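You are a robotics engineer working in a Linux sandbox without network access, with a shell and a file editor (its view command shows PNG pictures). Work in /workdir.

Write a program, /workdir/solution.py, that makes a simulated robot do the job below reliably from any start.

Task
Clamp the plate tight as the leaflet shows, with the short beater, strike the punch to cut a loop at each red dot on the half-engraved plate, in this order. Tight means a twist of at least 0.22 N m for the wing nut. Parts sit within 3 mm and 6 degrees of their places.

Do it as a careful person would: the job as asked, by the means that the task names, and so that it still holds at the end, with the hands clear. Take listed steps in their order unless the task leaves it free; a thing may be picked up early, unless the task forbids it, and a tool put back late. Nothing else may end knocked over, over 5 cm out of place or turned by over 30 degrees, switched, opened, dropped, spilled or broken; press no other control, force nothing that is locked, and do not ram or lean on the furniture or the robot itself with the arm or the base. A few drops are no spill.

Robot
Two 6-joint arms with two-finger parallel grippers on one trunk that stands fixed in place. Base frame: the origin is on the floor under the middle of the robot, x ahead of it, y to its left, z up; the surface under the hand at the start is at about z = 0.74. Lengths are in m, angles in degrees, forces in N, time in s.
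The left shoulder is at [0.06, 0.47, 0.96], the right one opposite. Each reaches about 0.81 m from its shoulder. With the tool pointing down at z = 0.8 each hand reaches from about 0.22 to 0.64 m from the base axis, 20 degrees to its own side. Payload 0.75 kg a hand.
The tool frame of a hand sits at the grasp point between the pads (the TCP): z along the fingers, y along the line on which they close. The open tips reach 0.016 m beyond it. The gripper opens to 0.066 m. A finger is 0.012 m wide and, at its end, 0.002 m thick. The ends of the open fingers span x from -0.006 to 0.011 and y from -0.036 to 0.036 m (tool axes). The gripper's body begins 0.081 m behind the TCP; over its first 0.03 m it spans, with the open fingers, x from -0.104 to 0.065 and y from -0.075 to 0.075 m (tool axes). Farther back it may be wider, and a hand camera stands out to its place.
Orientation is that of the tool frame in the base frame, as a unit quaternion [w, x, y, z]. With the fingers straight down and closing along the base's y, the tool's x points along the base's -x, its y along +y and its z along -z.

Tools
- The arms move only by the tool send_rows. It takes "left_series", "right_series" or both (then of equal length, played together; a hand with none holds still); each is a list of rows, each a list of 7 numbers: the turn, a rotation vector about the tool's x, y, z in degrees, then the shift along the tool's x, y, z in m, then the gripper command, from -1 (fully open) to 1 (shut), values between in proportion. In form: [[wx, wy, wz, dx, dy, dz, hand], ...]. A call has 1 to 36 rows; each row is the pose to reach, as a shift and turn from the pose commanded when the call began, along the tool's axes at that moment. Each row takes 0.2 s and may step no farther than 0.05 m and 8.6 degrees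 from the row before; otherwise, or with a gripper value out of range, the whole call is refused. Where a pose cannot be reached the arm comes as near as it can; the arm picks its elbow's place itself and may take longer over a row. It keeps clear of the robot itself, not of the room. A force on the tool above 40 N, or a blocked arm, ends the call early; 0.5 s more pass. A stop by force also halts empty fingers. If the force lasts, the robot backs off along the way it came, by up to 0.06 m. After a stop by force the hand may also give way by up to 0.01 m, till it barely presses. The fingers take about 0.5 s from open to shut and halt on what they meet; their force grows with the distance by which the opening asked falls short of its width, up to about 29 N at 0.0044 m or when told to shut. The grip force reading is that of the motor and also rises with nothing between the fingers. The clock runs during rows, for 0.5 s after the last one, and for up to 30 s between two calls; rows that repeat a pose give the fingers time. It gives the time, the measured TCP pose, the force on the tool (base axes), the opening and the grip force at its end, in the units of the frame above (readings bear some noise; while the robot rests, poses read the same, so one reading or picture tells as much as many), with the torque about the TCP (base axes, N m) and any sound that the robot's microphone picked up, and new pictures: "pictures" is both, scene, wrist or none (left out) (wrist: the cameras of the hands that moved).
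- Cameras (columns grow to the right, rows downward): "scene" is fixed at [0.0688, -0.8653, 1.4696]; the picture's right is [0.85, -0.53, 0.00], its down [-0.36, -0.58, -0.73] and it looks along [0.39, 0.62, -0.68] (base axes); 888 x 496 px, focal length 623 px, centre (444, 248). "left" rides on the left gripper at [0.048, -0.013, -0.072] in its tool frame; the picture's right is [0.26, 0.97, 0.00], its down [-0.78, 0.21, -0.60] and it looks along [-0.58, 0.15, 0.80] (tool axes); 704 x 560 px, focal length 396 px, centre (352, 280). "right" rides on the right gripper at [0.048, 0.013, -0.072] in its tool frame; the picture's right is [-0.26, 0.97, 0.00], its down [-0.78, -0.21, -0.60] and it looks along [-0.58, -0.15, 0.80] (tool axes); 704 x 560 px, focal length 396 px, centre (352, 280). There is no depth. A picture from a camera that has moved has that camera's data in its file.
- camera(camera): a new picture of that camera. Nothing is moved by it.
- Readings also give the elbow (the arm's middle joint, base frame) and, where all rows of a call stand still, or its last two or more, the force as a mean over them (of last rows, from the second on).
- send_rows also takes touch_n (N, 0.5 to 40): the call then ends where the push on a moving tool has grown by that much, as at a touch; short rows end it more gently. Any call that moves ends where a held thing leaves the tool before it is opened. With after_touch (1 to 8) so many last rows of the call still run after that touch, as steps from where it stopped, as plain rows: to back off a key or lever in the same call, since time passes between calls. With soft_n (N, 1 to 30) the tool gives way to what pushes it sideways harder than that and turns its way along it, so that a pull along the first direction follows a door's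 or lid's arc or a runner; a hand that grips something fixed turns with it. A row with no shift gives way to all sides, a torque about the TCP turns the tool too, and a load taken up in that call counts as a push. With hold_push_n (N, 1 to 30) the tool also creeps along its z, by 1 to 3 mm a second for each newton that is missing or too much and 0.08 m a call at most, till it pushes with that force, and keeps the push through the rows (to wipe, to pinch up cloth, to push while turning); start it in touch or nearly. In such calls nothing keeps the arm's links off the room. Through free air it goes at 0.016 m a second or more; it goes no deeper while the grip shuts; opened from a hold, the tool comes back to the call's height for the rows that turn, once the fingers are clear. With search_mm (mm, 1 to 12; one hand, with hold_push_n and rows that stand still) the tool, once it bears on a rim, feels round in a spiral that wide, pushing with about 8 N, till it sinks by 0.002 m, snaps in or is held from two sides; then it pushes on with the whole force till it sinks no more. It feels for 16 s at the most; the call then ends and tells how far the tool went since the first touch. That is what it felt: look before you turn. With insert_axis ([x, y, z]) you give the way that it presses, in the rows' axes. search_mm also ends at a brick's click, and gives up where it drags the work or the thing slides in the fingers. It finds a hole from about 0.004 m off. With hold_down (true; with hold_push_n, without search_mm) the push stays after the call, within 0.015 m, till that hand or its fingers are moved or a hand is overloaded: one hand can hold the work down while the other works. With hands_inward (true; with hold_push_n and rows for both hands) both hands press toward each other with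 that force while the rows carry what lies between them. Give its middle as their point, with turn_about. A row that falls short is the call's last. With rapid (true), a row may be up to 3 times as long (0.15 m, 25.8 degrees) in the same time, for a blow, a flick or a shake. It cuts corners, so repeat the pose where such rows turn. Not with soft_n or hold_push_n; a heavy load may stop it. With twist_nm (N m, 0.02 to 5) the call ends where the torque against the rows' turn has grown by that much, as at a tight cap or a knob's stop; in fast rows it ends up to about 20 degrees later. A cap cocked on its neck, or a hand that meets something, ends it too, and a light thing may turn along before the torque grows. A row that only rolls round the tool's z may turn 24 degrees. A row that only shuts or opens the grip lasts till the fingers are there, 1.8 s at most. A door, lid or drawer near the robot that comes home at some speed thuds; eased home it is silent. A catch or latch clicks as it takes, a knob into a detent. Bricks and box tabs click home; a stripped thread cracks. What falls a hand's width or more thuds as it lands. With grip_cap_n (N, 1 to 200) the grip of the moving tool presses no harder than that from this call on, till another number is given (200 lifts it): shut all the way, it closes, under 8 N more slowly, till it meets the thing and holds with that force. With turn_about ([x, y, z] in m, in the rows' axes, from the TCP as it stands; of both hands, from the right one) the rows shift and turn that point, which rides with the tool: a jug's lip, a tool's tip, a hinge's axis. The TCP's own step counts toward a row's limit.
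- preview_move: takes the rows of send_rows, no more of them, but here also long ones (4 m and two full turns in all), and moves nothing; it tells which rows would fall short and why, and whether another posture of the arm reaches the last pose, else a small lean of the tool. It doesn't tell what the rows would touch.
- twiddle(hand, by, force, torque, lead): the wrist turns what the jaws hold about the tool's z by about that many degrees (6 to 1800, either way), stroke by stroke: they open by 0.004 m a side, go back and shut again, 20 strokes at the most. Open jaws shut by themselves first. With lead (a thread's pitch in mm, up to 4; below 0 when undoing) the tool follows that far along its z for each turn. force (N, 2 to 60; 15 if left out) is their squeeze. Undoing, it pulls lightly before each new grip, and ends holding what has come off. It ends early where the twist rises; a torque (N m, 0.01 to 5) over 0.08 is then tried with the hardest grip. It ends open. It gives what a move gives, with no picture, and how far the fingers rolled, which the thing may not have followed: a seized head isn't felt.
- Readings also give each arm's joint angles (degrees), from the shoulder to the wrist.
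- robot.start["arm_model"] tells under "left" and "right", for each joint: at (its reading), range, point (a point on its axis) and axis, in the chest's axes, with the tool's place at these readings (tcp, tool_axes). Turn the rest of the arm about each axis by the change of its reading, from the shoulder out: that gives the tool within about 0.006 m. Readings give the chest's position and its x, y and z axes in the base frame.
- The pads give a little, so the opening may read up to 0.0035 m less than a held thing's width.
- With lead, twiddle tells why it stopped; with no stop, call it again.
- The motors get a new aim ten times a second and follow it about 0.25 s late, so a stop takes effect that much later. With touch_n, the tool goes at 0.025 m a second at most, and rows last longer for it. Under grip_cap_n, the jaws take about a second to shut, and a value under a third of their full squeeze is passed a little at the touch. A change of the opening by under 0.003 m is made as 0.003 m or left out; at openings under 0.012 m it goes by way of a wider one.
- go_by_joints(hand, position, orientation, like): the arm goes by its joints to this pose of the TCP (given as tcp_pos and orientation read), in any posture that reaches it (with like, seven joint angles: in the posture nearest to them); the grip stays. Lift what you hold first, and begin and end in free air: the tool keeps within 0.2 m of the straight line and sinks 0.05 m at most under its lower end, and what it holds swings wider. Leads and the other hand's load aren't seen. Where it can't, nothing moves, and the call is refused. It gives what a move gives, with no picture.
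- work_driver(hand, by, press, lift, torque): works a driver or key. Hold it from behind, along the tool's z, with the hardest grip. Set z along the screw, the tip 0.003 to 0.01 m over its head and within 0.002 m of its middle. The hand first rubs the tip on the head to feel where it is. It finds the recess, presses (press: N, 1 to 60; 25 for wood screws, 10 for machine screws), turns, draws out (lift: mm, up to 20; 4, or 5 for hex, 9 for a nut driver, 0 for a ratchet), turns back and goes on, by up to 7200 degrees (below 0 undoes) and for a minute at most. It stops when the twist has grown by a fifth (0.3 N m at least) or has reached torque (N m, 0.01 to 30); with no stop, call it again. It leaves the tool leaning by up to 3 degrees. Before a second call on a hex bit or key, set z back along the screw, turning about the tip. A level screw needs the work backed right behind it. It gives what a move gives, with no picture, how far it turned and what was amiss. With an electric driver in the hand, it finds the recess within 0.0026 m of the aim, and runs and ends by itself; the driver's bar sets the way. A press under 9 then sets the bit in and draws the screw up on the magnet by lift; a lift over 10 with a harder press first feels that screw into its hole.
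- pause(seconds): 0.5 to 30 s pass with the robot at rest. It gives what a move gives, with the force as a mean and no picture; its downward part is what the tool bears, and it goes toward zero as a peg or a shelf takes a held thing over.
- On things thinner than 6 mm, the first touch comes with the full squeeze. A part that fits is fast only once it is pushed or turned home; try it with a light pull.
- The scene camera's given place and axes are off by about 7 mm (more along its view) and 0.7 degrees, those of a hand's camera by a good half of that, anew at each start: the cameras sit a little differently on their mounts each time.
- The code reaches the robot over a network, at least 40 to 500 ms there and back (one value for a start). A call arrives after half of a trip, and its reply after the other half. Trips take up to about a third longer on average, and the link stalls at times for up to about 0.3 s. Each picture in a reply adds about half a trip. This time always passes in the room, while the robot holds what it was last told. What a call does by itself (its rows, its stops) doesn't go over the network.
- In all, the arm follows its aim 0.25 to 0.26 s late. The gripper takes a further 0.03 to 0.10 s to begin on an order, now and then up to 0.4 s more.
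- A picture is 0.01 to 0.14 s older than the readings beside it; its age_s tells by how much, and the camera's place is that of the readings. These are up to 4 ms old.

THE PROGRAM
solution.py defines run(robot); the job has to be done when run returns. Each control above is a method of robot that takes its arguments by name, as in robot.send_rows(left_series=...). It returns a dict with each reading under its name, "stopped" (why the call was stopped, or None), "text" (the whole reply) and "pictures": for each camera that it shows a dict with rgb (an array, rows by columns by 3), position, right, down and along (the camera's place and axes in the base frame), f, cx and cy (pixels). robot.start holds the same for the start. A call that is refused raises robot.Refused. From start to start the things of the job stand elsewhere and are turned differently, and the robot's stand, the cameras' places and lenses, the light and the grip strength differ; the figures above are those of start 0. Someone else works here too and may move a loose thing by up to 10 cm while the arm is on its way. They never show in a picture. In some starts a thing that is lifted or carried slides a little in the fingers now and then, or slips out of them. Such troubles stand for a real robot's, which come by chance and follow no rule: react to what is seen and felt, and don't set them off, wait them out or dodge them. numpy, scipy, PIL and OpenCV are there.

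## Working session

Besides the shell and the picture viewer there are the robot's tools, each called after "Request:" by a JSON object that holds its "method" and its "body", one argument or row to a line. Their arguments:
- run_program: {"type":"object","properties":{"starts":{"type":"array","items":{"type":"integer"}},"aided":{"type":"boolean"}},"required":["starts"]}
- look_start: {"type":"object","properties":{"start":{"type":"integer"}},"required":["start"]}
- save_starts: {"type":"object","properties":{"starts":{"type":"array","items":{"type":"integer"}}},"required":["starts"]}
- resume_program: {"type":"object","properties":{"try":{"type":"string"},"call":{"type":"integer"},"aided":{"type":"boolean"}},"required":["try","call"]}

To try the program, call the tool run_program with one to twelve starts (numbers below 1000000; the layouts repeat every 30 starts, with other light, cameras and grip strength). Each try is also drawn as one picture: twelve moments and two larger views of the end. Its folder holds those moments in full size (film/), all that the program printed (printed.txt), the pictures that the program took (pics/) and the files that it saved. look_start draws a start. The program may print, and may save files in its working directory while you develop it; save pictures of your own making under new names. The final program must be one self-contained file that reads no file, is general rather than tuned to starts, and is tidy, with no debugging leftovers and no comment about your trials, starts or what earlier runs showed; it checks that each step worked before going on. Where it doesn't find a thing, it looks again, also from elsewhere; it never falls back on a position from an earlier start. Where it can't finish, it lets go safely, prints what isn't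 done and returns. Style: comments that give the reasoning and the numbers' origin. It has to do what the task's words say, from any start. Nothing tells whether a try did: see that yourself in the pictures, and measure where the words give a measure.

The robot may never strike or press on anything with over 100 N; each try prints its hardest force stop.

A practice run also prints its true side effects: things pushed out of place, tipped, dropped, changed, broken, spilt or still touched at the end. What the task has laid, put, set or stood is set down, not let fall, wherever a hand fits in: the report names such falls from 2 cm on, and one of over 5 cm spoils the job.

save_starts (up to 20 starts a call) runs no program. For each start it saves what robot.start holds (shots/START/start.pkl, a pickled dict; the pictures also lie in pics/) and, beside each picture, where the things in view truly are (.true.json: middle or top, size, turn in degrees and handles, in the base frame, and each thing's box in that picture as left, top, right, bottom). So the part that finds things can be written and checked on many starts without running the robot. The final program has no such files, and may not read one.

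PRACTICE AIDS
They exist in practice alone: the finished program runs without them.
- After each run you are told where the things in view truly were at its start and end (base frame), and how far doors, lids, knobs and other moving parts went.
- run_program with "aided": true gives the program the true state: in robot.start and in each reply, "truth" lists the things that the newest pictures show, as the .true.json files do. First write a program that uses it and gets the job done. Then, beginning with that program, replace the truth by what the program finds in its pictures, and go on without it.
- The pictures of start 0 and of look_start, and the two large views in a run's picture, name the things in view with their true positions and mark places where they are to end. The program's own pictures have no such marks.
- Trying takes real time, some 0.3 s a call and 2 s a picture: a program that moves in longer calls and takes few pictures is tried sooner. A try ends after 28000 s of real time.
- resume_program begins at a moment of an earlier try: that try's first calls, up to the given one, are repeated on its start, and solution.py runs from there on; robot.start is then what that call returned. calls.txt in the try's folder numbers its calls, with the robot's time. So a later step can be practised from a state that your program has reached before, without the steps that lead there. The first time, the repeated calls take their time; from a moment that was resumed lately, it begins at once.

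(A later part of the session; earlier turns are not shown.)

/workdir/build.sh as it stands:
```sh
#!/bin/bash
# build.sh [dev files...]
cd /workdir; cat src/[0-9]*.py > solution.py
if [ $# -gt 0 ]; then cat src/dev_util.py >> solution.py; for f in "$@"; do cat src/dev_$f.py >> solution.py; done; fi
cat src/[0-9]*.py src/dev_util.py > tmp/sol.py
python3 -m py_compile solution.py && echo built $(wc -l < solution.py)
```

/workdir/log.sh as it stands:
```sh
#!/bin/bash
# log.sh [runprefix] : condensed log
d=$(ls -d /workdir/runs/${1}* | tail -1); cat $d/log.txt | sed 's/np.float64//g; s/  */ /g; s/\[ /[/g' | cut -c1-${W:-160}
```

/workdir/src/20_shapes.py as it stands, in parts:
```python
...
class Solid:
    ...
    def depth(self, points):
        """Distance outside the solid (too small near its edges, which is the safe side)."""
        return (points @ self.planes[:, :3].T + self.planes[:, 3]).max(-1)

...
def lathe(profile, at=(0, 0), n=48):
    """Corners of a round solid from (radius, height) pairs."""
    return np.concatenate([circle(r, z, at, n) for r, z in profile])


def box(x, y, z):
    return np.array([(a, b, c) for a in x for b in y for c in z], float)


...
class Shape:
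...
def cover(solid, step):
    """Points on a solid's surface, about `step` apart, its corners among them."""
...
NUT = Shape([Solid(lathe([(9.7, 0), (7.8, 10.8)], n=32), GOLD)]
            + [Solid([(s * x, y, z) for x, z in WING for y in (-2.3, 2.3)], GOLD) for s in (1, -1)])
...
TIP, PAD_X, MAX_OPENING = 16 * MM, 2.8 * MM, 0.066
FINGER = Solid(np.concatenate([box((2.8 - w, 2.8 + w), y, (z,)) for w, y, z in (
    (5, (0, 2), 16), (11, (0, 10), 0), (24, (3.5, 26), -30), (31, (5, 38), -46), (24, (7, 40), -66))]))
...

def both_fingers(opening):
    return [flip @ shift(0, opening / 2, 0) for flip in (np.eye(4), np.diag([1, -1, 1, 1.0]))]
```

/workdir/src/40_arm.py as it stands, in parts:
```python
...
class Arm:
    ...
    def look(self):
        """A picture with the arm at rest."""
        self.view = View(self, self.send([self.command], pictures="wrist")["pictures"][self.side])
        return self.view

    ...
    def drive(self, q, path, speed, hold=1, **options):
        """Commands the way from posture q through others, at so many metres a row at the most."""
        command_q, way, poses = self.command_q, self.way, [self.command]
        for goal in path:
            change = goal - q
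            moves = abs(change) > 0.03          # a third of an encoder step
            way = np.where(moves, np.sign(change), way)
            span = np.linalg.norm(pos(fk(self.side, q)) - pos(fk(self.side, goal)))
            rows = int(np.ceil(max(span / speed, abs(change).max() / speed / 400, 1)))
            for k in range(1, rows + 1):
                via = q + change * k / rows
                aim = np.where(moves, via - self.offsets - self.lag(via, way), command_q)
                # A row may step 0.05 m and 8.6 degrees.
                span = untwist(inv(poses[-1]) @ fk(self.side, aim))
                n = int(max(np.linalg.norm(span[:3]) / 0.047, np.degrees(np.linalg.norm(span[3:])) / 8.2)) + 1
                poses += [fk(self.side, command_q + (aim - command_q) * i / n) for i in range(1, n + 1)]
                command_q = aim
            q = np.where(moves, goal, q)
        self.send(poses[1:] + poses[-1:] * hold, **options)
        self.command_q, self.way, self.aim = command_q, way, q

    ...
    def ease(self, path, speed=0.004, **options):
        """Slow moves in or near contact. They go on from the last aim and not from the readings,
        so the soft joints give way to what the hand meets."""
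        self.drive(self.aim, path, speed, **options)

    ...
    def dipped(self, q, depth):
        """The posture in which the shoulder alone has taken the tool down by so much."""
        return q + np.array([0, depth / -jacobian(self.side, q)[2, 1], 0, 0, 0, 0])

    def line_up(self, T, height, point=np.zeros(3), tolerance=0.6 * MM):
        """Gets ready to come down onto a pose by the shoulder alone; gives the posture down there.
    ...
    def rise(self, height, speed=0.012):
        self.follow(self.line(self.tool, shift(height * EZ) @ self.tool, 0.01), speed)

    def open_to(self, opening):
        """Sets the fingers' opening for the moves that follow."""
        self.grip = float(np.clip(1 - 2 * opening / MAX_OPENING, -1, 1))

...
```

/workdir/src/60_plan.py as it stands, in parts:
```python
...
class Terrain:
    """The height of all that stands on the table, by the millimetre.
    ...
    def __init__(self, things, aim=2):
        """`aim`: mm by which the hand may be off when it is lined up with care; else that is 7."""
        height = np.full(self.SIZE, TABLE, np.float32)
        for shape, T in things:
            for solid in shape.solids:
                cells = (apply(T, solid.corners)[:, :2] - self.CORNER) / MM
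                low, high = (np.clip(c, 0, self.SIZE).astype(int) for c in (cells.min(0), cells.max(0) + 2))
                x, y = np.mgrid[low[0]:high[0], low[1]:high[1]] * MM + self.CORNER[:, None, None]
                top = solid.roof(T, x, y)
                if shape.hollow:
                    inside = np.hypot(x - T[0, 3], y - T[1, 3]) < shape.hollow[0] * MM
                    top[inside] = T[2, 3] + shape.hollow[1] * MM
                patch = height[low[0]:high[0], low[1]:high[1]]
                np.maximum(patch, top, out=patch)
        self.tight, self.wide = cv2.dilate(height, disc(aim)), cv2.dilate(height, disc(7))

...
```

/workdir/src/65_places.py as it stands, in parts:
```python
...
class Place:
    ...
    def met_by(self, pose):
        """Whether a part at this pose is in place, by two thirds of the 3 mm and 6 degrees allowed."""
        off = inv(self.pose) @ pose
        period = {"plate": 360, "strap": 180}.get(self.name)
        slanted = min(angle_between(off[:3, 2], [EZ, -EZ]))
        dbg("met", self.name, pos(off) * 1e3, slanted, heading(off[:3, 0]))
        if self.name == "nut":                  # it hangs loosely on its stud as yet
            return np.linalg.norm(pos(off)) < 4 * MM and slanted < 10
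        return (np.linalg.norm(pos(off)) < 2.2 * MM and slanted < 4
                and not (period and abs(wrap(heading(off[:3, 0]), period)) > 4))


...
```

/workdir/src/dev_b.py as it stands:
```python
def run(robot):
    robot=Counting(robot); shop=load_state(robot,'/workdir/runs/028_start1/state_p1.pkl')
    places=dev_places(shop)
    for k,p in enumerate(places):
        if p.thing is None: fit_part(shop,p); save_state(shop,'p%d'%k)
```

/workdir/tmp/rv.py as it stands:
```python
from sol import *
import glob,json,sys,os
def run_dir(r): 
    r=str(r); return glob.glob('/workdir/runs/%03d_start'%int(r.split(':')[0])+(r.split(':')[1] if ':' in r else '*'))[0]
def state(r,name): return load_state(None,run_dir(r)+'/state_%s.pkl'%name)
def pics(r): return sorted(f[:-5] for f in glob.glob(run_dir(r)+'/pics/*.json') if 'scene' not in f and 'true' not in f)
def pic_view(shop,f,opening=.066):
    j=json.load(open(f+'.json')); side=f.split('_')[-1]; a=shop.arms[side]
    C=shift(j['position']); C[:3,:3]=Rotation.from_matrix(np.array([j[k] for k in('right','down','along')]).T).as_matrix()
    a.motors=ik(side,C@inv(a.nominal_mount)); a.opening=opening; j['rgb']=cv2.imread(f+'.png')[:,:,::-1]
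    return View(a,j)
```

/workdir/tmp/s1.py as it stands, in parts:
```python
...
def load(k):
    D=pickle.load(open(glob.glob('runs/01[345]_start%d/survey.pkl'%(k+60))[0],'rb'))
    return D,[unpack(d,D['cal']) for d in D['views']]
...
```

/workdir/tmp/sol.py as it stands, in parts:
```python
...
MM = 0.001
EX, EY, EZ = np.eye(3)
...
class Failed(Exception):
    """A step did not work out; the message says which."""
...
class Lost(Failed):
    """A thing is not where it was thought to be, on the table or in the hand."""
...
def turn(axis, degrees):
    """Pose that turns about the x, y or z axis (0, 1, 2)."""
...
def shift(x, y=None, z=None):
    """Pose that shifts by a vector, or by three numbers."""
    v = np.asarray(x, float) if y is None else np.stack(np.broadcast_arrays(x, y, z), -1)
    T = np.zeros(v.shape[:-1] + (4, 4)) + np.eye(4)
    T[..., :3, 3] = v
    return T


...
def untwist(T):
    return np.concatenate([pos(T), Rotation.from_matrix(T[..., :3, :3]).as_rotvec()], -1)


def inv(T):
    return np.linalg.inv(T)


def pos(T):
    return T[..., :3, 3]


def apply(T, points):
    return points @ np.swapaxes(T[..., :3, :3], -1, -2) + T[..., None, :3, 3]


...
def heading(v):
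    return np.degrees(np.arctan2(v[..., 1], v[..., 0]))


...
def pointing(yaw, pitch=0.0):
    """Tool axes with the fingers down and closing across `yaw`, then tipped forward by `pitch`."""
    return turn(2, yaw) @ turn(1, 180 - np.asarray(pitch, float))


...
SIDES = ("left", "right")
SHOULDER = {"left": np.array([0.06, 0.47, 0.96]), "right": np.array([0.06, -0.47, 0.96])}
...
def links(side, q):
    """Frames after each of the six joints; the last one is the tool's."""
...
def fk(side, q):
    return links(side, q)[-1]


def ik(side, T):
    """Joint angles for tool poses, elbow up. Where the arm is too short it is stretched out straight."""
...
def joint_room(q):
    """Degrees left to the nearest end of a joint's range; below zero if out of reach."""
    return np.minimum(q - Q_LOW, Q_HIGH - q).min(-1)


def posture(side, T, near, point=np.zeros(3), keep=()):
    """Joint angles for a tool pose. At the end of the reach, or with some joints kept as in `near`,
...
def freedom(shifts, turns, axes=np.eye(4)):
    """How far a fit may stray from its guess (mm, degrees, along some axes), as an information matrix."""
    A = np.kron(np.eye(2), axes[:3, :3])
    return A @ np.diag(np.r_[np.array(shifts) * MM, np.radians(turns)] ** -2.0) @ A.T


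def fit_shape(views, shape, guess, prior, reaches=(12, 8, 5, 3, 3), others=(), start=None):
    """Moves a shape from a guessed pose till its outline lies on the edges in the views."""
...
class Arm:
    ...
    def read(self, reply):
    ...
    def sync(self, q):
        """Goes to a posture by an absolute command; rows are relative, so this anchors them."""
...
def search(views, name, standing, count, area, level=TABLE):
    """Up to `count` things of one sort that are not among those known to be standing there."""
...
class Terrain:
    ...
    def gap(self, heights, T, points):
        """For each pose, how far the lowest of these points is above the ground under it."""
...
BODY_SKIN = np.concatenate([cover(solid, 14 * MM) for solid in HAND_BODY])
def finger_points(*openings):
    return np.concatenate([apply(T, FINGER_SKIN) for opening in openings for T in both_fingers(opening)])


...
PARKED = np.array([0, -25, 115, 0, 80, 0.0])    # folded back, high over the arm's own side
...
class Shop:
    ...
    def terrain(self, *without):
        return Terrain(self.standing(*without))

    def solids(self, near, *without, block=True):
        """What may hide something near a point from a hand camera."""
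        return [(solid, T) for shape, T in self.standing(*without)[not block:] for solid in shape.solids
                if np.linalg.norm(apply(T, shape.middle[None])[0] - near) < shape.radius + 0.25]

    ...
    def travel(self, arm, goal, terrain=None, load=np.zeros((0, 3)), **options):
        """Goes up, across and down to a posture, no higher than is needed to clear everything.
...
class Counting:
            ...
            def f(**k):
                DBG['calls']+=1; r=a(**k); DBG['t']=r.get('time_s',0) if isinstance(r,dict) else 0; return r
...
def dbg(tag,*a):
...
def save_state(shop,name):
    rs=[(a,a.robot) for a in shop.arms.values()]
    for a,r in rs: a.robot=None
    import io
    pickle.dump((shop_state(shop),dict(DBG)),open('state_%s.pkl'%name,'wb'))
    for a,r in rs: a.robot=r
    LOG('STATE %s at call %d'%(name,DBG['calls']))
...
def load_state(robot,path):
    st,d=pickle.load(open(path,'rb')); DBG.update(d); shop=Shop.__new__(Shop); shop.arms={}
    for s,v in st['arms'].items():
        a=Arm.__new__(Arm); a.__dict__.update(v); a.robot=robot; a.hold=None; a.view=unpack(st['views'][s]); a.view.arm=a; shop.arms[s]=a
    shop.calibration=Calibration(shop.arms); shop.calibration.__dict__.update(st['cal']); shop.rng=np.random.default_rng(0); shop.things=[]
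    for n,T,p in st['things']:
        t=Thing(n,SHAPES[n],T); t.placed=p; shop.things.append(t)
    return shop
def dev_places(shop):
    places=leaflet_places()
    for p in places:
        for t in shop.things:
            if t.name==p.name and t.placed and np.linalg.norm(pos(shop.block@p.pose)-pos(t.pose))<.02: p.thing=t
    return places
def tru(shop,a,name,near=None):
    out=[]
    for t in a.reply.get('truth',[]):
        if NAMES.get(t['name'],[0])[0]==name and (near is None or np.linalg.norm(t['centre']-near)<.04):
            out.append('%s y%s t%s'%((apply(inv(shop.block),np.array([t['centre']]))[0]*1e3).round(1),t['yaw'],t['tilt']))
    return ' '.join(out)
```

View /workdir/runs/031_start1/film/07_858s.png

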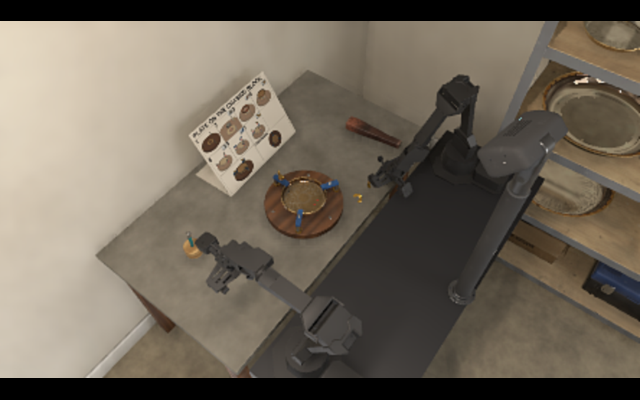

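View /workdir/start0/pics/000_scene.png

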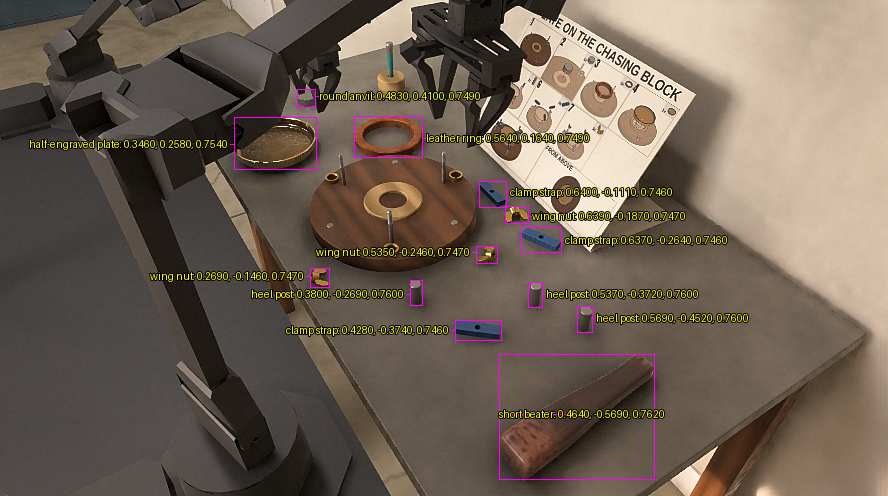

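```bash
cd /workdir; cat > src/dev_g.py <<'E'
def preview(arm, poses):
    steps = untwist(inv(arm.command) @ np.array(poses))
    rows = np.c_[np.degrees(steps[:, 3:]), steps[:, :3], np.full(len(poses), arm.grip)]
    return arm.robot.preview_move(**{arm.side + "_series": rows.tolist()})
def run(robot):
    a=Arm(robot,'right'); b=Arm(robot,'left'); b.sync(PARKED); a.sync(PARKED)
    q=np.array([64.16,25.62,136.34,-77.68,34.71,-31.75]); T=fk('right',q)
    r=preview(a,[shift(0,0,h)@T for h in np.arange(.2,-.01,-.02)]); print(r.keys()); print(r['text'])
    for x in (.24,.2,.16):
      for yaw in (0,90,180):
        T=shift(x,-.1,.76)@pointing(yaw,0)
        r=preview(a,[shift(0,0,h)@T for h in np.arange(.2,-.01,-.02)]); print(x,yaw,r['text'])
E
./build.sh g
```

```text
built 1976
```

Request:
{"method": "run_program", "body": {
  "starts": [1]
}}

```text
start 1: the program ran to its end; ended at 8 s after 12 calls; force stops 0; side effects: none; picture: runs/032_start1/film.png
truly, at the start (base frame, m): round anvil middle [0.417, 0.453, 0.749], turned -31.0 degrees; leather ring middle [0.619, 0.245, 0.749], turned -95.0 degrees; half-engraved plate middle [0.355, 0.283, 0.754], turned -86.0 degrees; heel post middle [0.444, -0.333, 0.76], turned -159.0 degrees; clamp strap middle [0.611, -0.185, 0.746], turned 166.0 degrees; heel post middle [0.489, -0.391, 0.76], turned -163.0 degrees; clamp strap middle [0.596, -0.394, 0.746], turned 93.0 degrees; heel post middle [0.45, -0.209, 0.76], turned 127.0 degrees; clamp strap middle [0.377, -0.21, 0.746], turned 131.0 degrees; wing nut middle [0.305, -0.162, 0.747], turned 159.0 degrees; wing nut middle [0.539, -0.281, 0.747], turned -21.0 degrees; wing nut middle [0.303, -0.249, 0.747], turned -102.0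 degrees; short beater middle [0.439, -0.469, 0.762], turned 7.0 degrees
truly, at the end (base frame, m): round anvil middle [0.417, 0.453, 0.749], turned -31.0 degrees; leather ring middle [0.619, 0.245, 0.749], turned -95.0 degrees; half-engraved plate middle [0.355, 0.283, 0.754], turned -86.0 degrees; heel post middle [0.444, -0.333, 0.76], turned -159.0 degrees; clamp strap middle [0.611, -0.185, 0.746], turned 166.0 degrees; heel post middle [0.489, -0.391, 0.76], turned -163.0 degrees; clamp strap middle [0.596, -0.394, 0.746], turned 93.0 degrees; heel post middle [0.45, -0.209, 0.76], turned 127.0 degrees; clamp strap middle [0.377, -0.21, 0.746], turned 131.0 degrees; wing nut middle [0.305, -0.162, 0.747], turned 159.0 degrees; wing nut middle [0.539, -0.281, 0.747], turned -21.0 degrees; wing nut middle [0.303, -0.249, 0.747], turned -102.0 degrees; short beater middle [0.439, -0.469, 0.762], turned 7.0 degrees; teal punch middle [0.649, 0.387, 0.806], turned -91.0 degrees; punch stand middle [0.65, 0.39, 0.761], turned -91.0 degrees
dict_keys(['stopped', 'text', 'right hand would fall short', 'pictures'])
right hand would fall short: row 9, 10, 11 (row 9: the arm would meet the robot's body; short by 0.023 m and 0.0 degrees; no clear posture reaches the last pose from here; it does with the tool turned by [6.0, 29.0, 0.0] degrees about the base axes)
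0.24 0 every row is in reach
0.24 90 right hand would fall short: row 11 (row 11: the arm would meet the robot's body; short by 0.004 m and 0.0 degrees; no clear posture reaches the last pose from here; it does with the tool turned by [-11.0, 11.0, 0.0] degrees about the base axes)
0.24 180 every row is in reach
0.2 0 right hand would fall short: row 10, 11 (row 10: the arm would meet the robot's body; short by 0.015 m and 0.0 degrees; no clear posture reaches the last pose from here; it does with the tool turned by [0.0, 15.0, 0.0] degrees about the base axes)
0.2 90 right hand would fall short: row 7, 8, 9, 10, 11 (row 7: the arm would meet the robot's body; short by 0.013 m and 0.0 degrees; no clear posture reaches the last pose from here)
0.2 180 right hand would fall short: row 10, 11 (row 10: the arm would meet the robot's body; short by 0.017 m and 0.0 degrees; no clear posture reaches the last pose from here; it does with the tool turned by [-11.0, 11.0, 0.0] degrees about the base axes)
0.16 0 right hand would fall short: row 7, 8, 9, 10, 11 (row 7: the arm would meet the robot's body; short by 0.013 m and 0.0 degrees; no clear posture reaches the last pose from here)
0.16 90 right hand would fall short: row 7, 8, 9, 10, 11 (row 7: the arm would meet the robot's body; short by 0.013 m and 0.0 degrees; no clear posture reaches the last pose from here)
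0.16 180 right hand would fall short: row 7, 8, 9, 10, 11 (row 7: the arm would meet the robot's body; short by 0.013 m and 0.0 degrees; no clear posture reaches the last pose from here)
```

```bash
cd /workdir; cat > src/dev_g.py <<'E'
import re
def preview(arm, poses):
    steps = untwist(inv(arm.command) @ np.array(poses))
    rows = np.c_[np.degrees(steps[:, 3:]), steps[:, :3], np.full(len(poses), arm.grip)]
    return arm.robot.preview_move(**{arm.side + "_series": rows.tolist()})
def run(robot):
    a=Arm(robot,'right'); b=Arm(robot,'left'); b.sync(PARKED); a.sync(PARKED)
    rng=np.random.default_rng(1); out=[]
    while len(out)<260:
        arm=(a,b)[len(out)%2]; s=np.sign(SHOULDER[arm.side][1])
        p=np.array([rng.uniform(.14,.36),s*rng.uniform(-.05,.65),.76])
        T=shift(p)@turn(2,rng.uniform(-110,110))@turn(1,-rng.uniform(0,70)*(rng.random()<.8))@pointing(rng.uniform(0,360))
        hs=np.linspace(.21,0,36); P=shift(0,0,hs)@T
        q=ik(arm.side,P)
        if joint_room(q).min()<2 or abs(np.diff(q,axis=0)).max()>8: continue
        arm.sync(q[0]) if False else None
        try: r=preview(arm,P)
        except robot.Refused as e: continue
        out.append((arm.side,P,r['text']))
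    pickle.dump(out,open('prev.pkl','wb'))
E
./build.sh g
```

```text
built 1984
```

Request:
{"method": "run_program", "body": {
  "starts": [1]
}}

```text
start 1: the program ran to its end; ended at 93 s after 262 calls; force stops 0; side effects: none; picture: runs/033_start1/film.png
truly, at the start (base frame, m): round anvil middle [0.417, 0.453, 0.749], turned -31.0 degrees; leather ring middle [0.619, 0.245, 0.749], turned -95.0 degrees; half-engraved plate middle [0.355, 0.283, 0.754], turned -86.0 degrees; heel post middle [0.444, -0.333, 0.76], turned -159.0 degrees; clamp strap middle [0.611, -0.185, 0.746], turned 166.0 degrees; heel post middle [0.489, -0.391, 0.76], turned -163.0 degrees; clamp strap middle [0.596, -0.394, 0.746], turned 93.0 degrees; heel post middle [0.45, -0.209, 0.76], turned 127.0 degrees; clamp strap middle [0.377, -0.21, 0.746], turned 131.0 degrees; wing nut middle [0.305, -0.162, 0.747], turned 159.0 degrees; wing nut middle [0.539, -0.281, 0.747], turned -21.0 degrees; wing nut middle [0.303, -0.249, 0.747], turned -102.0 degrees; short beater middle [0.439, -0.469, 0.762], turned 7.0 degrees
truly, at the end (base frame, m): round anvil middle [0.417, 0.453, 0.749], turned -31.0 degrees; leather ring middle [0.619, 0.245, 0.749], turned -95.0 degrees; half-engraved plate middle [0.355, 0.283, 0.754], turned -86.0 degrees; heel post middle [0.444, -0.333, 0.76], turned -159.0 degrees; clamp strap middle [0.611, -0.185, 0.746], turned 166.0 degrees; heel post middle [0.489, -0.391, 0.76], turned -163.0 degrees; clamp strap middle [0.596, -0.394, 0.746], turned 93.0 degrees; heel post middle [0.45, -0.209, 0.76], turned 127.0 degrees; clamp strap middle [0.377, -0.21, 0.746], turned 131.0 degrees; wing nut middle [0.305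, -0.162, 0.747], turned 159.0 degrees; wing nut middle [0.539, -0.281, 0.747], turned -21.0 degrees; wing nut middle [0.303, -0.249, 0.747], turned -102.0 degrees; short beater middle [0.439, -0.469, 0.762], turned 7.0 degrees; teal punch middle [0.649, 0.387, 0.806], turned -91.0 degrees; punch stand middle [0.65, 0.39, 0.761], turned -91.0 degrees
```

```bash
cd /workdir/tmp; cat > b2.py <<'E'
from rv import *
import re,collections
out=pickle.load(open(run_dir(33)+'/prev.pkl','rb'))
why=collections.Counter(); data=[]
for side,P,t in out:
    m=re.search(r'\(row (\d+): ([^;]*);',t)
    why[m.group(2) if m else 'ok']+=1
    data.append((side,P,int(m.group(1))-1 if m else 36,m.group(2) if m else 'ok'))
print(why)
def skin(side,T):
    q=ik(side,T); f=links(side,q)
    pts=apply(T,np.r_[BODY_SKIN,finger_points(.066)[::3]])
    return pts
def dist(pts,x0,z0,r,zt):
    dx=pts[...,0]-x0; dz=pts[...,2]-z0
    d=np.where((dx>0)&(dz>0),np.hypot(dx,dz),np.maximum(dx,dz))
    for s in SHOULDER.values():
        dr=np.linalg.norm(pts[...,:2]-s[:2],axis=-1)-r; dz=pts[...,2]-zt
        d=np.minimum(d,np.where((dr>0)&(dz>0),np.hypot(dr,dz),np.maximum(dr,dz)))
    return d.min(-1)
fail=[(s,skin(s,P[k]),P[k]) for s,P,k,w in data if 0<k<36 and 'body' in w]
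ok=[(s,skin(s,P[k-1]),P[k-1]) for s,P,k,w in data if k>0]
F=np.array([f[1] for f in fail]);O=np.array([f[1] for f in ok])
print(len(F),len(O),sum(k==0 for _,_,k,_ in data))
best=[]
for x0 in np.arange(.15,.22,.005):
  for z0 in np.arange(.8,.86,.005):
    for r,zt in((0.01,.7),(.11,.87),(.1,.9),(.12,.86)):
        d=dist(F,x0,z0,r,zt); best.append((np.mean(abs(d-np.median(d))),x0,z0,r,zt,np.median(d)))
best.sort()
for b in best[:6]: print(np.round(b,4))
_,x0,z0,r,zt,m=best[0]
d=dist(F,x0,z0,r,zt); print(np.sort(d*1e3).round(0)); print(np.sort(dist(O,x0,z0,r,zt)*1e3).round(0)[:60])
for k in np.argsort(-d)[:10]: print(fail[k][0],pos(fail[k][2]),fail[k][2][:3,2],fail[k][2][:3,0],d[k])
for s,P,k,w in data:
    if k==0 or (k<36 and 'body' not in w): print(s,k,w,pos(P[k]),P[k][:3,2],dist(skin(s,P[k]),x0,z0,r,zt))
E
python3 b2.py | cut -c1-220 | head -70
```

```text
Counter({'ok': 120, "the arm would meet the robot's body": 101, 'joint 6 at its end (1 is at the shoulder)': 39})
100 220 40
[ 0.01  0.17  0.83  0.1   0.9  -0.  ]
[ 0.01  0.17  0.83  0.1   0.9  -0.  ]
[ 0.01  0.17  0.83  0.1   0.9  -0.  ]
[ 0.01  0.17  0.83  0.1   0.9  -0.01]
[0.01 0.17 0.83 0.1  0.9  0.  ]
[ 0.01  0.17  0.84  0.1   0.9  -0.01]
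[-29. -28. -26. -23. -23. -17. -16. -16. -15. -14. -13. -13. -13. -13. -13. -13. -12. -12. -11. -11. -11. -10.  -9.  -9.  -8.  -7.  -7.  -7.  -7.  -7.  -7.  -6.  -6.  -6.  -6.  -6.  -5.  -5.  -5.
  -4.  -4.  -4.  -4.  -3.  -3.  -3.  -3.  -3.  -2.  -2.  -2.  -2.  -2.  -2.  -2.  -2.  -2.  -2.  -2.  -2.  -2.  -2.  -2.  -1.  -1.  -1.  -1.  -1.  -1.  -1.  -1.  -1.  -1.  -1.  -1.  -1.  -1.  -0.
  -0.  -0.  -0.   0.   0.   0.   1.   1.   1.   1.   2.   2.   2.   2.   2.   3.   3.   3.   3.   4.   4.  35.]
[-35. -23. -22. -21. -17. -17. -14. -13. -13. -13. -12. -11. -11. -10. -10.  -9.  -8.  -7.  -7.  -7.  -7.  -7.  -7.  -7.  -6.  -6.  -6.  -5.  -5.  -5.  -5.  -5.  -4.  -4.  -4.  -4.  -4.  -4.  -3.
  -3.  -3.  -3.  -3.  -2.  -2.  -2.  -2.  -2.  -1.  -1.  -1.  -1.  -1.  -1.  -1.  -1.  -1.  -1.  -1.  -1.]
left [0.2  0.46 0.95] [ 0.42 -0.74 -0.52] [-0.81 -0.04 -0.59] 0.03490120154835119
right [ 0.19 -0.2   0.84] [-0.  0. -1.] [ 0.99 -0.14 -0.  ] 0.004458967323007639
left [0.23 0.43 0.82] [ 0.11 -0.44 -0.89] [-0.67  0.63 -0.4 ] 0.003590056872342526
left [0.21 0.08 0.84] [-0. -0. -1.] [ 0.43  0.9  -0.  ] 0.003439428731933516
left [0.24 0.51 0.85] [ 0.45 -0.73 -0.51] [-0.89 -0.37 -0.26] 0.003100810630135828
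left [ 0.22 -0.01  0.83] [ 0.05  0.03 -1.  ] [-0.51 -0.86 -0.05] 0.0030095908199949672
left [0.22 0.25 0.83] [ 0.  0. -1.] [-0.23 -0.97 -0.  ] 0.0029932552623350983
right [0.21 0.02 0.83] [-0.11  0.79 -0.61] [-0.64 -0.52 -0.56] 0.0019050972925634957
right [ 0.21 -0.29  0.84] [-0. -0. -1.] [ 0.01  1.   -0.  ] 0.001831607871027624
left [0.21 0.03 0.83] [-0.    0.19 -0.98] [-0.85  0.51  0.1 ] 0.0017913830381269813
right 0 joint 6 at its end (1 is at the shoulder) [ 0.35 -0.23  0.97] [ 0.61 -0.61 -0.51] 0.13278291321166621
right 0 joint 6 at its end (1 is at the shoulder) [ 0.18 -0.12  0.97] [ 0.6  -0.01 -0.8 ] 0.11845667963516998
right 0 joint 6 at its end (1 is at the shoulder) [ 0.18 -0.26  0.97] [ 0.68 -0.16 -0.72] 0.09240021211821856
left 0 joint 6 at its end (1 is at the shoulder) [0.16 0.1  0.97] [-0.  0. -1.] 0.11899999999999988
left 0 joint 6 at its end (1 is at the shoulder) [0.2  0.22 0.97] [ 0.19  0.02 -0.98] 0.11708737512346107
right 0 joint 6 at its end (1 is at the shoulder) [ 0.17 -0.25  0.97] [ 0.5   0.07 -0.86] 0.11096259574011512
right 0 joint 6 at its end (1 is at the shoulder) [0.18 0.   0.97] [-0.01 -0.08 -1.  ] 0.11632456712393884
left 0 joint 6 at its end (1 is at the shoulder) [0.34 0.14 0.97] [-0.13  0.44 -0.89] 0.19023495639945542
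right 0 joint 6 at its end (1 is at the shoulder) [ 0.24 -0.16  0.97] [ 0.42  0.13 -0.9 ] 0.13466981336598677
right 0 joint 6 at its end (1 is at the shoulder) [ 0.17 -0.29  0.97] [ 0.53 -0.32 -0.79] 0.10676680611063294
left 0 joint 6 at its end (1 is at the shoulder) [0.23 0.15 0.97] [-0.  0. -1.] 0.1256325730959133
left 0 joint 6 at its end (1 is at the shoulder) [0.36 0.31 0.97] [-0.04  0.82 -0.58] 0.18172254167237456
right 0 joint 6 at its end (1 is at the shoulder) [ 0.22 -0.04  0.97] [ 0.92 -0.15 -0.36] 0.05276203623840248
left 0 joint 6 at its end (1 is at the shoulder) [0.22 0.31 0.97] [-0.  0. -1.] 0.12061238767355142
left 0 joint 6 at its end (1 is at the shoulder) [0.3  0.29 0.97] [ 0.71  0.57 -0.41] 0.06450752323355302
left 0 joint 6 at its end (1 is at the shoulder) [0.15 0.11 0.97] [ 0.48  0.11 -0.87] 0.10529988002443169
right 0 joint 6 at its end (1 is at the shoulder) [ 0.24 -0.01  0.97] [-0. -0. -1.] 0.13899861849660022
left 0 joint 6 at its end (1 is at the shoulder) [0.26 0.08 0.97] [ 0.   -0.09 -1.  ] 0.1382683984053579
right 0 joint 6 at its end (1 is at the shoulder) [ 0.29 -0.07  0.97] [-0. -0. -1.] 0.16443581772323398
left 0 joint 6 at its end (1 is at the shoulder) [0.35 0.12 0.97] [ 0.27 -0.12 -0.95] 0.18984468786279704
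right 0 joint 6 at its end (1 is at the shoulder) [ 0.16 -0.21  0.97] [ 0.55 -0.21 -0.81] 0.1028122398547725
left 0 joint 6 at its end (1 is at the shoulder) [ 0.16 -0.01  0.97] [ 0.08 -0.07 -0.99] 0.11747932085903175
left 0 joint 6 at its end (1 is at the shoulder) [0.25 0.62 0.97] [ 0.13 -0.61 -0.78] 0.12723097211023449
right 0 joint 6 at its end (1 is at the shoulder) [ 0.19 -0.31  0.97] [ 0.53 -0.44 -0.72] 0.10221351437184101
left 0 joint 6 at its end (1 is at the shoulder) [0.24 0.53 0.97] [ 0.13 -0.86 -0.49] 0.07305013877222212
left 0 joint 6 at its end (1 is at the shoulder) [0.36 0.38 0.97] [ 0.37 -0.75 -0.55] 0.0838986071112893
left 0 joint 6 at its end (1 is at the shoulder) [0.32 0.2  0.97] [ 0.19 -0.03 -0.98] 0.17832169122437708
right 0 joint 6 at its end (1 is at the shoulder) [0.27 0.03 0.97] [-0. -0. -1.] 0.1508225433151161
right 0 joint 6 at its end (1 is at the shoulder) [ 0.32 -0.08  0.97] [ 0.45 -0.13 -0.89] 0.16033558841808815
left 0 joint 6 at its end (1 is at the shoulder) [ 0.18 -0.02  0.97] [ 0.33  0.17 -0.93] 0.10730160047985116
right 0 joint 6 at its end (1 is at the shoulder) [ 0.26 -0.13  0.97] [ 0.36 -0.   -0.93] 0.13893941098157572
left 0 joint 6 at its end (1 is at the shoulder) [0.3  0.63 0.97] [ 0.05 -0.   -1.  ] 0.16678540841176773
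right 0 joint 6 at its end (1 is at the shoulder) [ 0.26 -0.1   0.97] [ 0.27  0.13 -0.95] 0.1402626719604161
right 0 the arm would meet the robot's body [ 0.17 -0.44  0.97] [ 0.57 -0.59 -0.57] 0.034266756004768556
right 0 joint 6 at its end (1 is at the shoulder) [ 0.33 -0.1   0.97] [ 0.89 -0.29 -0.35] 0.09345565609640137
left 0 joint 6 at its end (1 is at the shoulder) [0.2  0.19 0.97] [ 0.48 -0.58 -0.66] 0.08035267732074529
left 0 joint 6 at its end (1 is at the shoulder) [0.26 0.01 0.97] [-0.  0. -1.] 0.1433788749806183
left 0 joint 6 at its end (1 is at the shoulder) [ 0.28 -0.04  0.97] [ 0.64 -0.35 -0.68] 0.10586370928857591
left 0 joint 6 at its end (1 is at the shoulder) [0.32 0.46 0.97] [ 0.3   0.47 -0.83] 0.1053169690755926
right 0 joint 6 at its end (1 is at the shoulder) [ 0.33 -0.5   0.97] [-0.1   0.8  -0.59] 0.15861169684677204
```

```bash
cd /workdir
python3 - <<'E'
import re
def sub(f,a,b):
    s=open(f).read(); assert a in s,(f,a); open(f,'w').write(s.replace(a,b,1))
sub('src/20_shapes.py','''

def both_fingers''','''
# The robot's own deck and turrets (base frame), as near as it lets a hand come to them.
TRUNK = Shape([Solid(box((0, 175), (-700, 700), (700, 833)))]
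              + [Solid(lathe([(112, 700), (112, 990)], at[:2] / MM, 24)) for at in SHOULDER.values()])


def both_fingers''')
sub('src/60_plan.py','for shape, T in things:\n            for solid','for shape, T in [(TRUNK, np.eye(4))] + things:\n            for solid')
sub('src/65_places.py','''        return (np.linalg.norm(pos(off)) < 2.2 * MM and slanted < 4
''','''        # Heights are seen less well from above; a part that rests on a rim is at least 4.7 mm too high.
        return (np.linalg.norm(pos(off)[:2]) < 2.2 * MM and pos(off)[2] < 3 * MM and slanted < 4
''')
s=open('src/dev_b.py').read().replace("028_start1/state_p1","031_start1/state_p9"); open('src/dev_b.py','w').write(s)
E
./build.sh b
```

```text
built 1974
```

Request:
{"method": "resume_program", "body": {
  "try": "runs/031_start1",
  "call": 360,
  "aided": true
}}

```text
start 1: the program ran to its end; ended at 950 s after 63 calls; force stops 0; side effects: none; picture: runs/034_start1/film.png
truly, at the start (base frame, m): round anvil middle [0.417, 0.453, 0.749], turned -31.0 degrees; leather ring middle [0.619, 0.245, 0.749], turned -95.0 degrees; half-engraved plate middle [0.355, 0.283, 0.754], turned -86.0 degrees; heel post middle [0.444, -0.333, 0.76], turned -159.0 degrees; clamp strap middle [0.611, -0.185, 0.746], turned 166.0 degrees; heel post middle [0.489, -0.391, 0.76], turned -163.0 degrees; clamp strap middle [0.596, -0.394, 0.746], turned 93.0 degrees; heel post middle [0.45, -0.209, 0.76], turned 127.0 degrees; clamp strap middle [0.377, -0.21, 0.746], turned 131.0 degrees; wing nut middle [0.305, -0.162, 0.747], turned 159.0 degrees; wing nut middle [0.539, -0.281, 0.747], turned -21.0 degrees; wing nut middle [0.303, -0.249, 0.747], turned -102.0 degrees; short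 beater middle [0.439, -0.469, 0.762], turned 7.0 degrees
truly, at the end (base frame, m): round anvil middle [0.455, -0.01, 0.779], turned 172.0 degrees; leather ring middle [0.456, -0.011, 0.779], turned -116.0 degrees; half-engraved plate middle [0.454, -0.011, 0.796], turned -92.0 degrees; heel post middle [0.59, -0.01, 0.79], turned -93.0 degrees; clamp strap middle [0.401, -0.104, 0.816], turned -121.0 degrees; heel post middle [0.388, 0.107, 0.79], turned -93.0 degrees; clamp strap middle [0.4, 0.084, 0.816], turned 120.0 degrees; heel post middle [0.387, -0.127, 0.79], turned 22.0 degrees; clamp strap middle [0.563, -0.009, 0.816], turned 1.0 degrees; wing nut middle [0.401, -0.104, 0.842], turned 180.0 degrees; wing nut middle [0.563, -0.01, 0.842], turned 157.0 degrees; wing nut middle [0.401, 0.084, 0.842], turned 104.0 degrees; short beater middle [0.439, -0.469, 0.762], turned 7.0 degrees; leaflet middle [0.81, -0.075, 0.873], turned -88.0 degrees; teal punch middle [0.649, 0.387, 0.806], turned -91.0 degrees
```

```bash
cd /workdir; W=150 ./log.sh 034 | grep -v line_up
```

```text
[360 819s] plan nut right True 2.551 2.551 0 34 75
[362 833s] take nut m0.97/122 [1.9 -0.3 0.8] #62
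[365 838s] at [0.46 -0.14 -0.18] [1.01 0.51 1.94]
[366 839s] width 0.0407
[372 855s] align nut m0.95/108 m0.86/72 [-0.32 -0.19 -1.3 ] [-13.12 -0.13 20.12] #63
[378 864s] align nut m0.95/107 m0.73/67 [-0.5 -0.48 -1.26] [-13.11 -0.11 20.11] #64
[385 874s] align nut m0.81/108 m0.94/79 [-1.05 -0.7 -1.05] [-13.01 -0.04 19.94] #65
[389 880s] align nut m0.90/105 m0.94/99 [-0.62 -0.95 -0.83] [-16.27 0.04 19.92] #66
[390 882s] press 2.555 5.3 [-0.4 -4.3 2.1] [-0.5 -0.35]
[391 883s] press 0.9696 2.8 [-8.1 -15.7 7.6] [-0.72 -0.28]
[391 883s] seat 0.9696 [-8.1 -15.7 7.6]
[395 889s] inspect nut m0.97/90 m0.95/107 [0.36 0.29 0.75 1.01 0.93 0.88] #67
[395 889s] met nut [-0.7 1.17 -0.94] 0.8482 -15.19
[395 889s] STATE p10 at call 395
[395 889s] plan nut right True 4.973 4.973 56 4 104
[397 903s] take nut m0.93/107 [0.3 -0.7 -0.5] #68
[400 908s] at [0.03 -0.03 -0.28] [-1.13 -0.54 -0.2 ]
[401 909s] width 0.0407
[408 927s] align nut m0.84/117 m0.00/0 [-0. 0. 0.] [21.33 -0.33 7.11] #69
[412 933s] align nut m0.66/118 m0.00/0 [-0. 0. 0.] [21.31 -0.24 7.35] #70
[416 938s] align nut m0.68/117 m0.86/7 [0.92 -0.42 0.34] [21.47 -0.2 7.02] #71
[417 940s] align nut m0.86/118 m0.89/9 [1.07 -0.35 0.4 ] [21.43 -0.13 6.72] #72
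[418 942s] press 2.521 5.3 [-1.4 -1.1 4.5] [-0.85 -0.89]
[419 944s] press -0.4945 2.8 [-3.7 -0.7 7.7] [-0.44 -0.73]
[419 944s] seat -0.4945 [-3.7 -0.7 7.7]
[423 949s] inspect nut m0.74/100 m0.00/0 [0.21 0.51 0.22 1.97 0.73 1.56] #73
[423 949s] met nut [0.19 0.62 -0.13] 1.363 120.2
[423 949s] STATE p11 at call 423
```

```bash
cd /workdir; for d in runs/014_* runs/031* runs/034*; do echo $d $(stat -c %w $d | cut -c12-19) $(stat -c %y $d/film.png | cut -c12-19) $(tail -1 $d/calls.txt); done
cat > tmp/f1.py <<'E'
from rv import *
# free angular window of the fork against a nut, by roll angle
skin=cover(FINGER,1*MM); skin=skin[skin[:,2]>-.03]
stud=Solid(lathe([(4,0),(4,68.4)]))
def fork(tilt,roll,z,op,dx=0,dy=0):
    T=shift(dx*MM,dy*MM,z*MM)@pointing(0,tilt)@turn(2,roll)@shift(0,0,-TIP)
    return np.concatenate([apply(T@F,skin) for F in both_fingers(op*MM)])
def window(tilt,roll,z,op,foot,dx=0,dy=0):
    P=fork(tilt,roll,z,op,dx,dy); P=P[P[:,2]<.09]
    clear=min(stud.depth(P).min(),NUT.solids[0].depth(P-[0,0,foot*MM]).min())*1e3
    a=np.arange(0,180,4)
    Q=apply(inv(shift(0,0,foot*MM)@turn(2,a)),P)
    d=np.minimum(NUT.solids[1].depth(Q),NUT.solids[2].depth(Q)).min(-1)*1e3
    return clear,(d>0).sum()*4,d.min()
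for tilt in (0,20,37):
  for op in (24,28):
    for h in (11,14,17):
        r=np.array([[window(tilt,roll,52+h,op,52,dx,dy) for roll in (-112,-90,-45,0,45,90,112)] for dx,dy in((0,0),(2,0),(-2,0),(0,2))])
        print(tilt,op,h,'clear',r[0,:,0].min().round(1),r[...,0].min().round(1),'window',r[0,:,1],r[...,1].min(),'bite',r[...,2].max().round(1))
E
cd tmp; python3 f1.py
```

```text
runs/014_start70 17:03:34 00:00:00 43 88.6 s send_rows
runs/014_start71 17:03:35 00:00:00 43 85.5 s send_rows
runs/014_start72 17:03:15 00:00:00 43 90.0 s send_rows
runs/014_start73 17:04:05 00:00:00 43 86.0 s send_rows
runs/014_start74 17:04:03 00:00:00 43 89.3 s send_rows
runs/014_start75 17:03:15 00:00:00 43 100.9 s send_rows
runs/014_start76 17:03:37 00:00:00 43 84.6 s send_rows
runs/014_start77 17:03:14 00:00:00 43 89.1 s send_rows
runs/014_start78 17:03:42 00:00:00 43 101.3 s send_rows
runs/014_start79 17:03:14 00:00:00 43 91.4 s send_rows
runs/031_start1 19:08:53 00:00:00 585 1701.2 s send_rows
runs/034_start1 19:41:01 00:00:00 423 949.2 s send_rows
0 24 11 clear 4.2 2.2 window [68. 72. 72. 68. 72. 72. 68.] 64.0 bite -2.3
0 24 14 clear 4.7 3.2 window [76. 72. 76. 76. 76. 72. 76.] 68.0 bite -2.3
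0 24 17 clear 6.2 6.0 window [76. 80. 80. 76. 80. 80. 76.] 72.0 bite -2.3
0 28 11 clear 6.1 4.2 window [84. 80. 80. 84. 80. 80. 84.] 76.0 bite -2.3
0 28 14 clear 6.6 4.7 window [84. 88. 88. 84. 88. 88. 84.] 76.0 bite -2.3
0 28 17 clear 7.2 6.2 window [92. 88. 92. 92. 92. 88. 92.] 80.0 bite -2.3
20 24 11 clear 2.7 0.8 window [72. 68. 60. 60. 60. 68. 72.] 56.0 bite -2.3
20 24 14 clear 3.3 1.3 window [80. 76. 64. 60. 64. 76. 80.] 56.0 bite -2.3
20 24 17 clear 3.8 2.1 window [88. 80. 68. 60. 68. 80. 88.] 60.0 bite -2.3
20 28 11 clear 4.5 2.5 window [80. 80. 72. 76. 72. 80. 80.] 68.0 bite -2.3
20 28 14 clear 5.0 3.0 window [96. 88. 76. 76. 76. 88. 96.] 72.0 bite -2.3
20 28 17 clear 5.5 3.5 window [100.  92.  80.  76.  80.  92. 100.] 76.0 bite -2.3
37 24 11 clear 0.6 -1.4 window [84. 60. 52. 60. 52. 60. 84.] 48.0 bite -2.0
37 24 14 clear 1.1 -0.9 window [84. 72. 52. 60. 52. 72. 84.] 52.0 bite -2.3
37 24 17 clear 1.6 -0.4 window [96. 80. 60. 60. 60. 80. 96.] 52.0 bite -2.3
37 28 11 clear 1.9 -0.1 window [80. 80. 72. 76. 72. 80. 80.] 68.0 bite -2.0
37 28 14 clear 2.4 0.5 window [92. 84. 68. 76. 68. 84. 92.] 68.0 bite -1.8
37 28 17 clear 2.9 1.0 window [104. 108.  72.  76.  72. 108. 104.] 72.0 bite -2.3
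```

```bash
cd /workdir
python3 - <<'E'
def sub(f,a,b):
    s=open(f).read(); assert a in s,(f,a); open(f,'w').write(s.replace(a,b,1))
sub('src/40_arm.py','''                # A row may step 0.05 m and 8.6 degrees.
                span = untwist(inv(poses[-1]) @ fk(self.side, aim))
                n = int(max(np.linalg.norm(span[:3]) / 0.047, np.degrees(np.linalg.norm(span[3:])) / 8.2)) + 1
''','''                # A row may step 0.05 m and 8.6 degrees, or 24 if it only rolls.
                span, most = untwist(inv(poses[-1]) @ fk(self.side, aim)), 8.2 if moves[:5].any() else 23
                n = int(max(np.linalg.norm(span[:3]) / 0.047, np.degrees(np.linalg.norm(span[3:])) / most)) + 1
''')
E
cat > src/80_screw.py <<'E'


# ----------------------------------------------------------------------------------------------
# Turning the wing nuts. No hand can stand upright over the far stud, so none is turned in a
# grip: the half-open fingers are set down between the wings and rolled like a fork, which drives
# the nut even from a slant, as a universal joint does.
# ----------------------------------------------------------------------------------------------

FORK_OPENING, FORK_HEIGHT = 28 * MM, 14 * MM    # clear of the hub, and well within the wings' span
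THREAD_PITCH = 1.25 * MM
# Of a stroke's 224 degrees the first 44 take up the slack, so it ends as it began, half a turn on.
STROKE = 112
ROLL = np.array([0, 0, 0, 0, 0, 1.0])


class Fork:
    def __init__(self, shop, nut):
        self.shop, self.nut = shop, nut
        self.tip = pos(nut.pose) + FORK_HEIGHT * EZ
        self.roll, terrain, ways = 0.0, shop.terrain(), []
        for side, slant in itertools.product(SIDES, range(0, 46, 2)):
            self.axes = pointing(heading(self.tip - SHOULDER[side]), slant)
            room = joint_room(ik(side, shift(0, 0, [0, 0.04]) @ self.pose(0))).min()
            if room > 2 and terrain.gap(terrain.wide, self.pose(np.arange(-125, 126, 10)), BODY_SKIN).min() > 0:
                ways.append((slant / 25 + np.exp(-room / 8), side, slant, self.axes))
        if not ways:
            raise Failed("no hand reaches a nut to turn it")
        _, side, slant, self.axes = min(ways)
        self.arm = shop.arms[side]
        # So high that the lower finger tip passes 6 mm over the wings.
        self.lift = NUT.corners[:, 2].max() - FORK_HEIGHT + FORK_OPENING / 2 * np.sin(np.radians(slant)) + 6 * MM
        dbg("fork", side, slant)

    def pose(self, roll):
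        return shift(self.tip) @ self.axes @ turn(2, roll) @ shift(0, 0, -TIP)

    def rolled(self, roll):
        return self.arm.aim + ROLL * (roll - self.arm.aim[5])

    def see(self):
        """Finds the nut anew, from over it."""
        shop, arm, nut = self.shop, self.arm, self.nut
        arm.open_to(MAX_OPENING)
        shop.travel(arm, arm.dipped(posture(arm.side, self.pose(0), ik(arm.side, self.pose(0))), -self.lift - 5 * MM))
        view = arm.look()
        others = shop.solids(nut.middle, nut)
        prior = freedom([2.5, 2.5, 2.5], [1, 1, 15])
        fit = max((fit_shape([view], NUT, nut.pose @ turn(2, a), prior, (22, 14, 8, 5, 3, 3), others)
                   for a in range(0, 180, 30)), key=lambda fit: fit.match)
        dbg("see", nut, view, fit, pos(inv(shop.block) @ fit.pose) * 1e3, heading(fit.pose[:3, 0]), tru(shop, arm, "nut", nut.middle))
        if fit.match < 0.5:
            raise Lost("a nut is not seen on its stud")
        nut.pose = shift(*pos(nut.pose)[:2], fit.pose[2, 3]) @ turn(2, heading(fit.pose[:3, 0]))
        self.tip = pos(fit.pose) + FORK_HEIGHT * EZ

    def enter(self):
        """Comes down between the wings."""
        arm, rolls = self.arm, np.arange(-125, 55, 3.0)
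        self.see()
        roll = rolls[np.argmin(abs(self.pose(rolls)[:, :3, 1] @ self.nut.pose[:3, 0]))]
        arm.open_to(FORK_OPENING)
        arm.ease([self.rolled(roll)], 0.05)
        arm.drive(arm.q, [arm.line_up(self.pose(roll), self.lift, TIP * EZ, MM)], 0.008)
        self.down = arm.aim

    def miss(self):
        return (apply(self.arm.tool, TIP * EZ[None])[0] - self.tip) * 1e3

    def swing_back(self, sink):
        """Lifts out, rolls back and comes down again, lower by `sink`."""
        arm, roll = self.arm, self.arm.q[5]
        self.tip = self.tip - sink * EZ
        down, self.down = self.down * (1 - ROLL), arm.dipped(self.down, sink)
        ups = [arm.dipped(down, -k * self.lift) for k in (0, 0.3, 0.65, 1, 1)]
        back = roll - 2 * STROKE
        arm.ease([q + ROLL * (roll - 15) for q in ups] + [q + ROLL * back for q in ups[:0:-1]]
                 + [self.down * (1 - ROLL) + ROLL * back], 0.055)
E
cat > src/dev_h.py <<'E'
def run(robot):
    robot=Counting(robot); shop=load_state(robot,'/workdir/runs/034_start1/state_p11.pkl')
    places=dev_places(shop)
    for p in places[9:]:
        f=Fork(shop,p.thing); arm=f.arm; f.enter(); dbg('in',f.miss(),arm.q,arm.opening)
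        done=False
        for k in range(18):
            if k<8:
                arm.ease([f.rolled(STROKE)],.055); log=[-arm.twist]
            else:
                log=[]
                while arm.aim[5]<STROKE-1 and not done:
                    arm.ease([f.rolled(min(arm.aim[5]+(44 if not log else 12),STROKE))],.05,hold=0); log.append(-arm.twist)
                    done=log[-1]>.27
            v=arm.look()
            dbg('stroke',k,f.miss(),np.array(log),'%.1f'%arm.q[5],tru(shop,arm,'nut',p.thing.middle),*([v] if k in(0,9) else []))
            if done: break
            f.swing_back(THREAD_PITCH/2*(k<12)); dbg('  back',f.miss(),-arm.twist)
        arm.ease([f.rolled(arm.q[5]-20)],.03); arm.rise(.04)
        f.see(); dbg('plate',tru(shop,arm,'plate'),tru(shop,arm,'strap'))
    save_state(shop,'snug')
E
./build.sh h
```

```text
built 2067
```

Request:
{"method": "resume_program", "body": {
  "try": "runs/034_start1",
  "call": 423,
  "aided": true
}}

```text
start 1: the program ran to its end; ended at 1584 s after 363 calls; force stops 0; side effects: none; picture: runs/035_start1/film.png
truly, at the start (base frame, m): round anvil middle [0.417, 0.453, 0.749], turned -31.0 degrees; leather ring middle [0.619, 0.245, 0.749], turned -95.0 degrees; half-engraved plate middle [0.355, 0.283, 0.754], turned -86.0 degrees; heel post middle [0.444, -0.333, 0.76], turned -159.0 degrees; clamp strap middle [0.611, -0.185, 0.746], turned 166.0 degrees; heel post middle [0.489, -0.391, 0.76], turned -163.0 degrees; clamp strap middle [0.596, -0.394, 0.746], turned 93.0 degrees; heel post middle [0.45, -0.209, 0.76], turned 127.0 degrees; clamp strap middle [0.377, -0.21, 0.746], turned 131.0 degrees; wing nut middle [0.305, -0.162, 0.747], turned 159.0 degrees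; wing nut middle [0.539, -0.281, 0.747], turned -21.0 degrees; wing nut middle [0.303, -0.249, 0.747], turned -102.0 degrees; short beater middle [0.439, -0.469, 0.762], turned 7.0 degrees
truly, at the end (base frame, m): half-engraved plate middle [0.454, -0.011, 0.796], turned -92.0 degrees; heel post middle [0.59, -0.01, 0.79], turned -93.0 degrees; clamp strap middle [0.401, -0.104, 0.816], turned -122.0 degrees; heel post middle [0.388, 0.107, 0.79], turned -93.0 degrees; clamp strap middle [0.4, 0.084, 0.816], turned 120.0 degrees; heel post middle [0.387, -0.127, 0.79], turned 22.0 degrees; clamp strap middle [0.563, -0.01, 0.816], turned 1.0 degrees; wing nut middle [0.401, -0.104, 0.835], turned 161.0 degrees; wing nut middle [0.563, -0.01, 0.835], turned 128.0 degrees; wing nut middle [0.401, 0.084, 0.835], turned 76.0 degrees; short beater middle [0.439, -0.469, 0.762], turned 7.0 degrees; leaflet middle [0.81, -0.075, 0.873], turned -88.0 degrees; teal punch middle [0.649, 0.387, 0.806], turned -91.0 degrees
```

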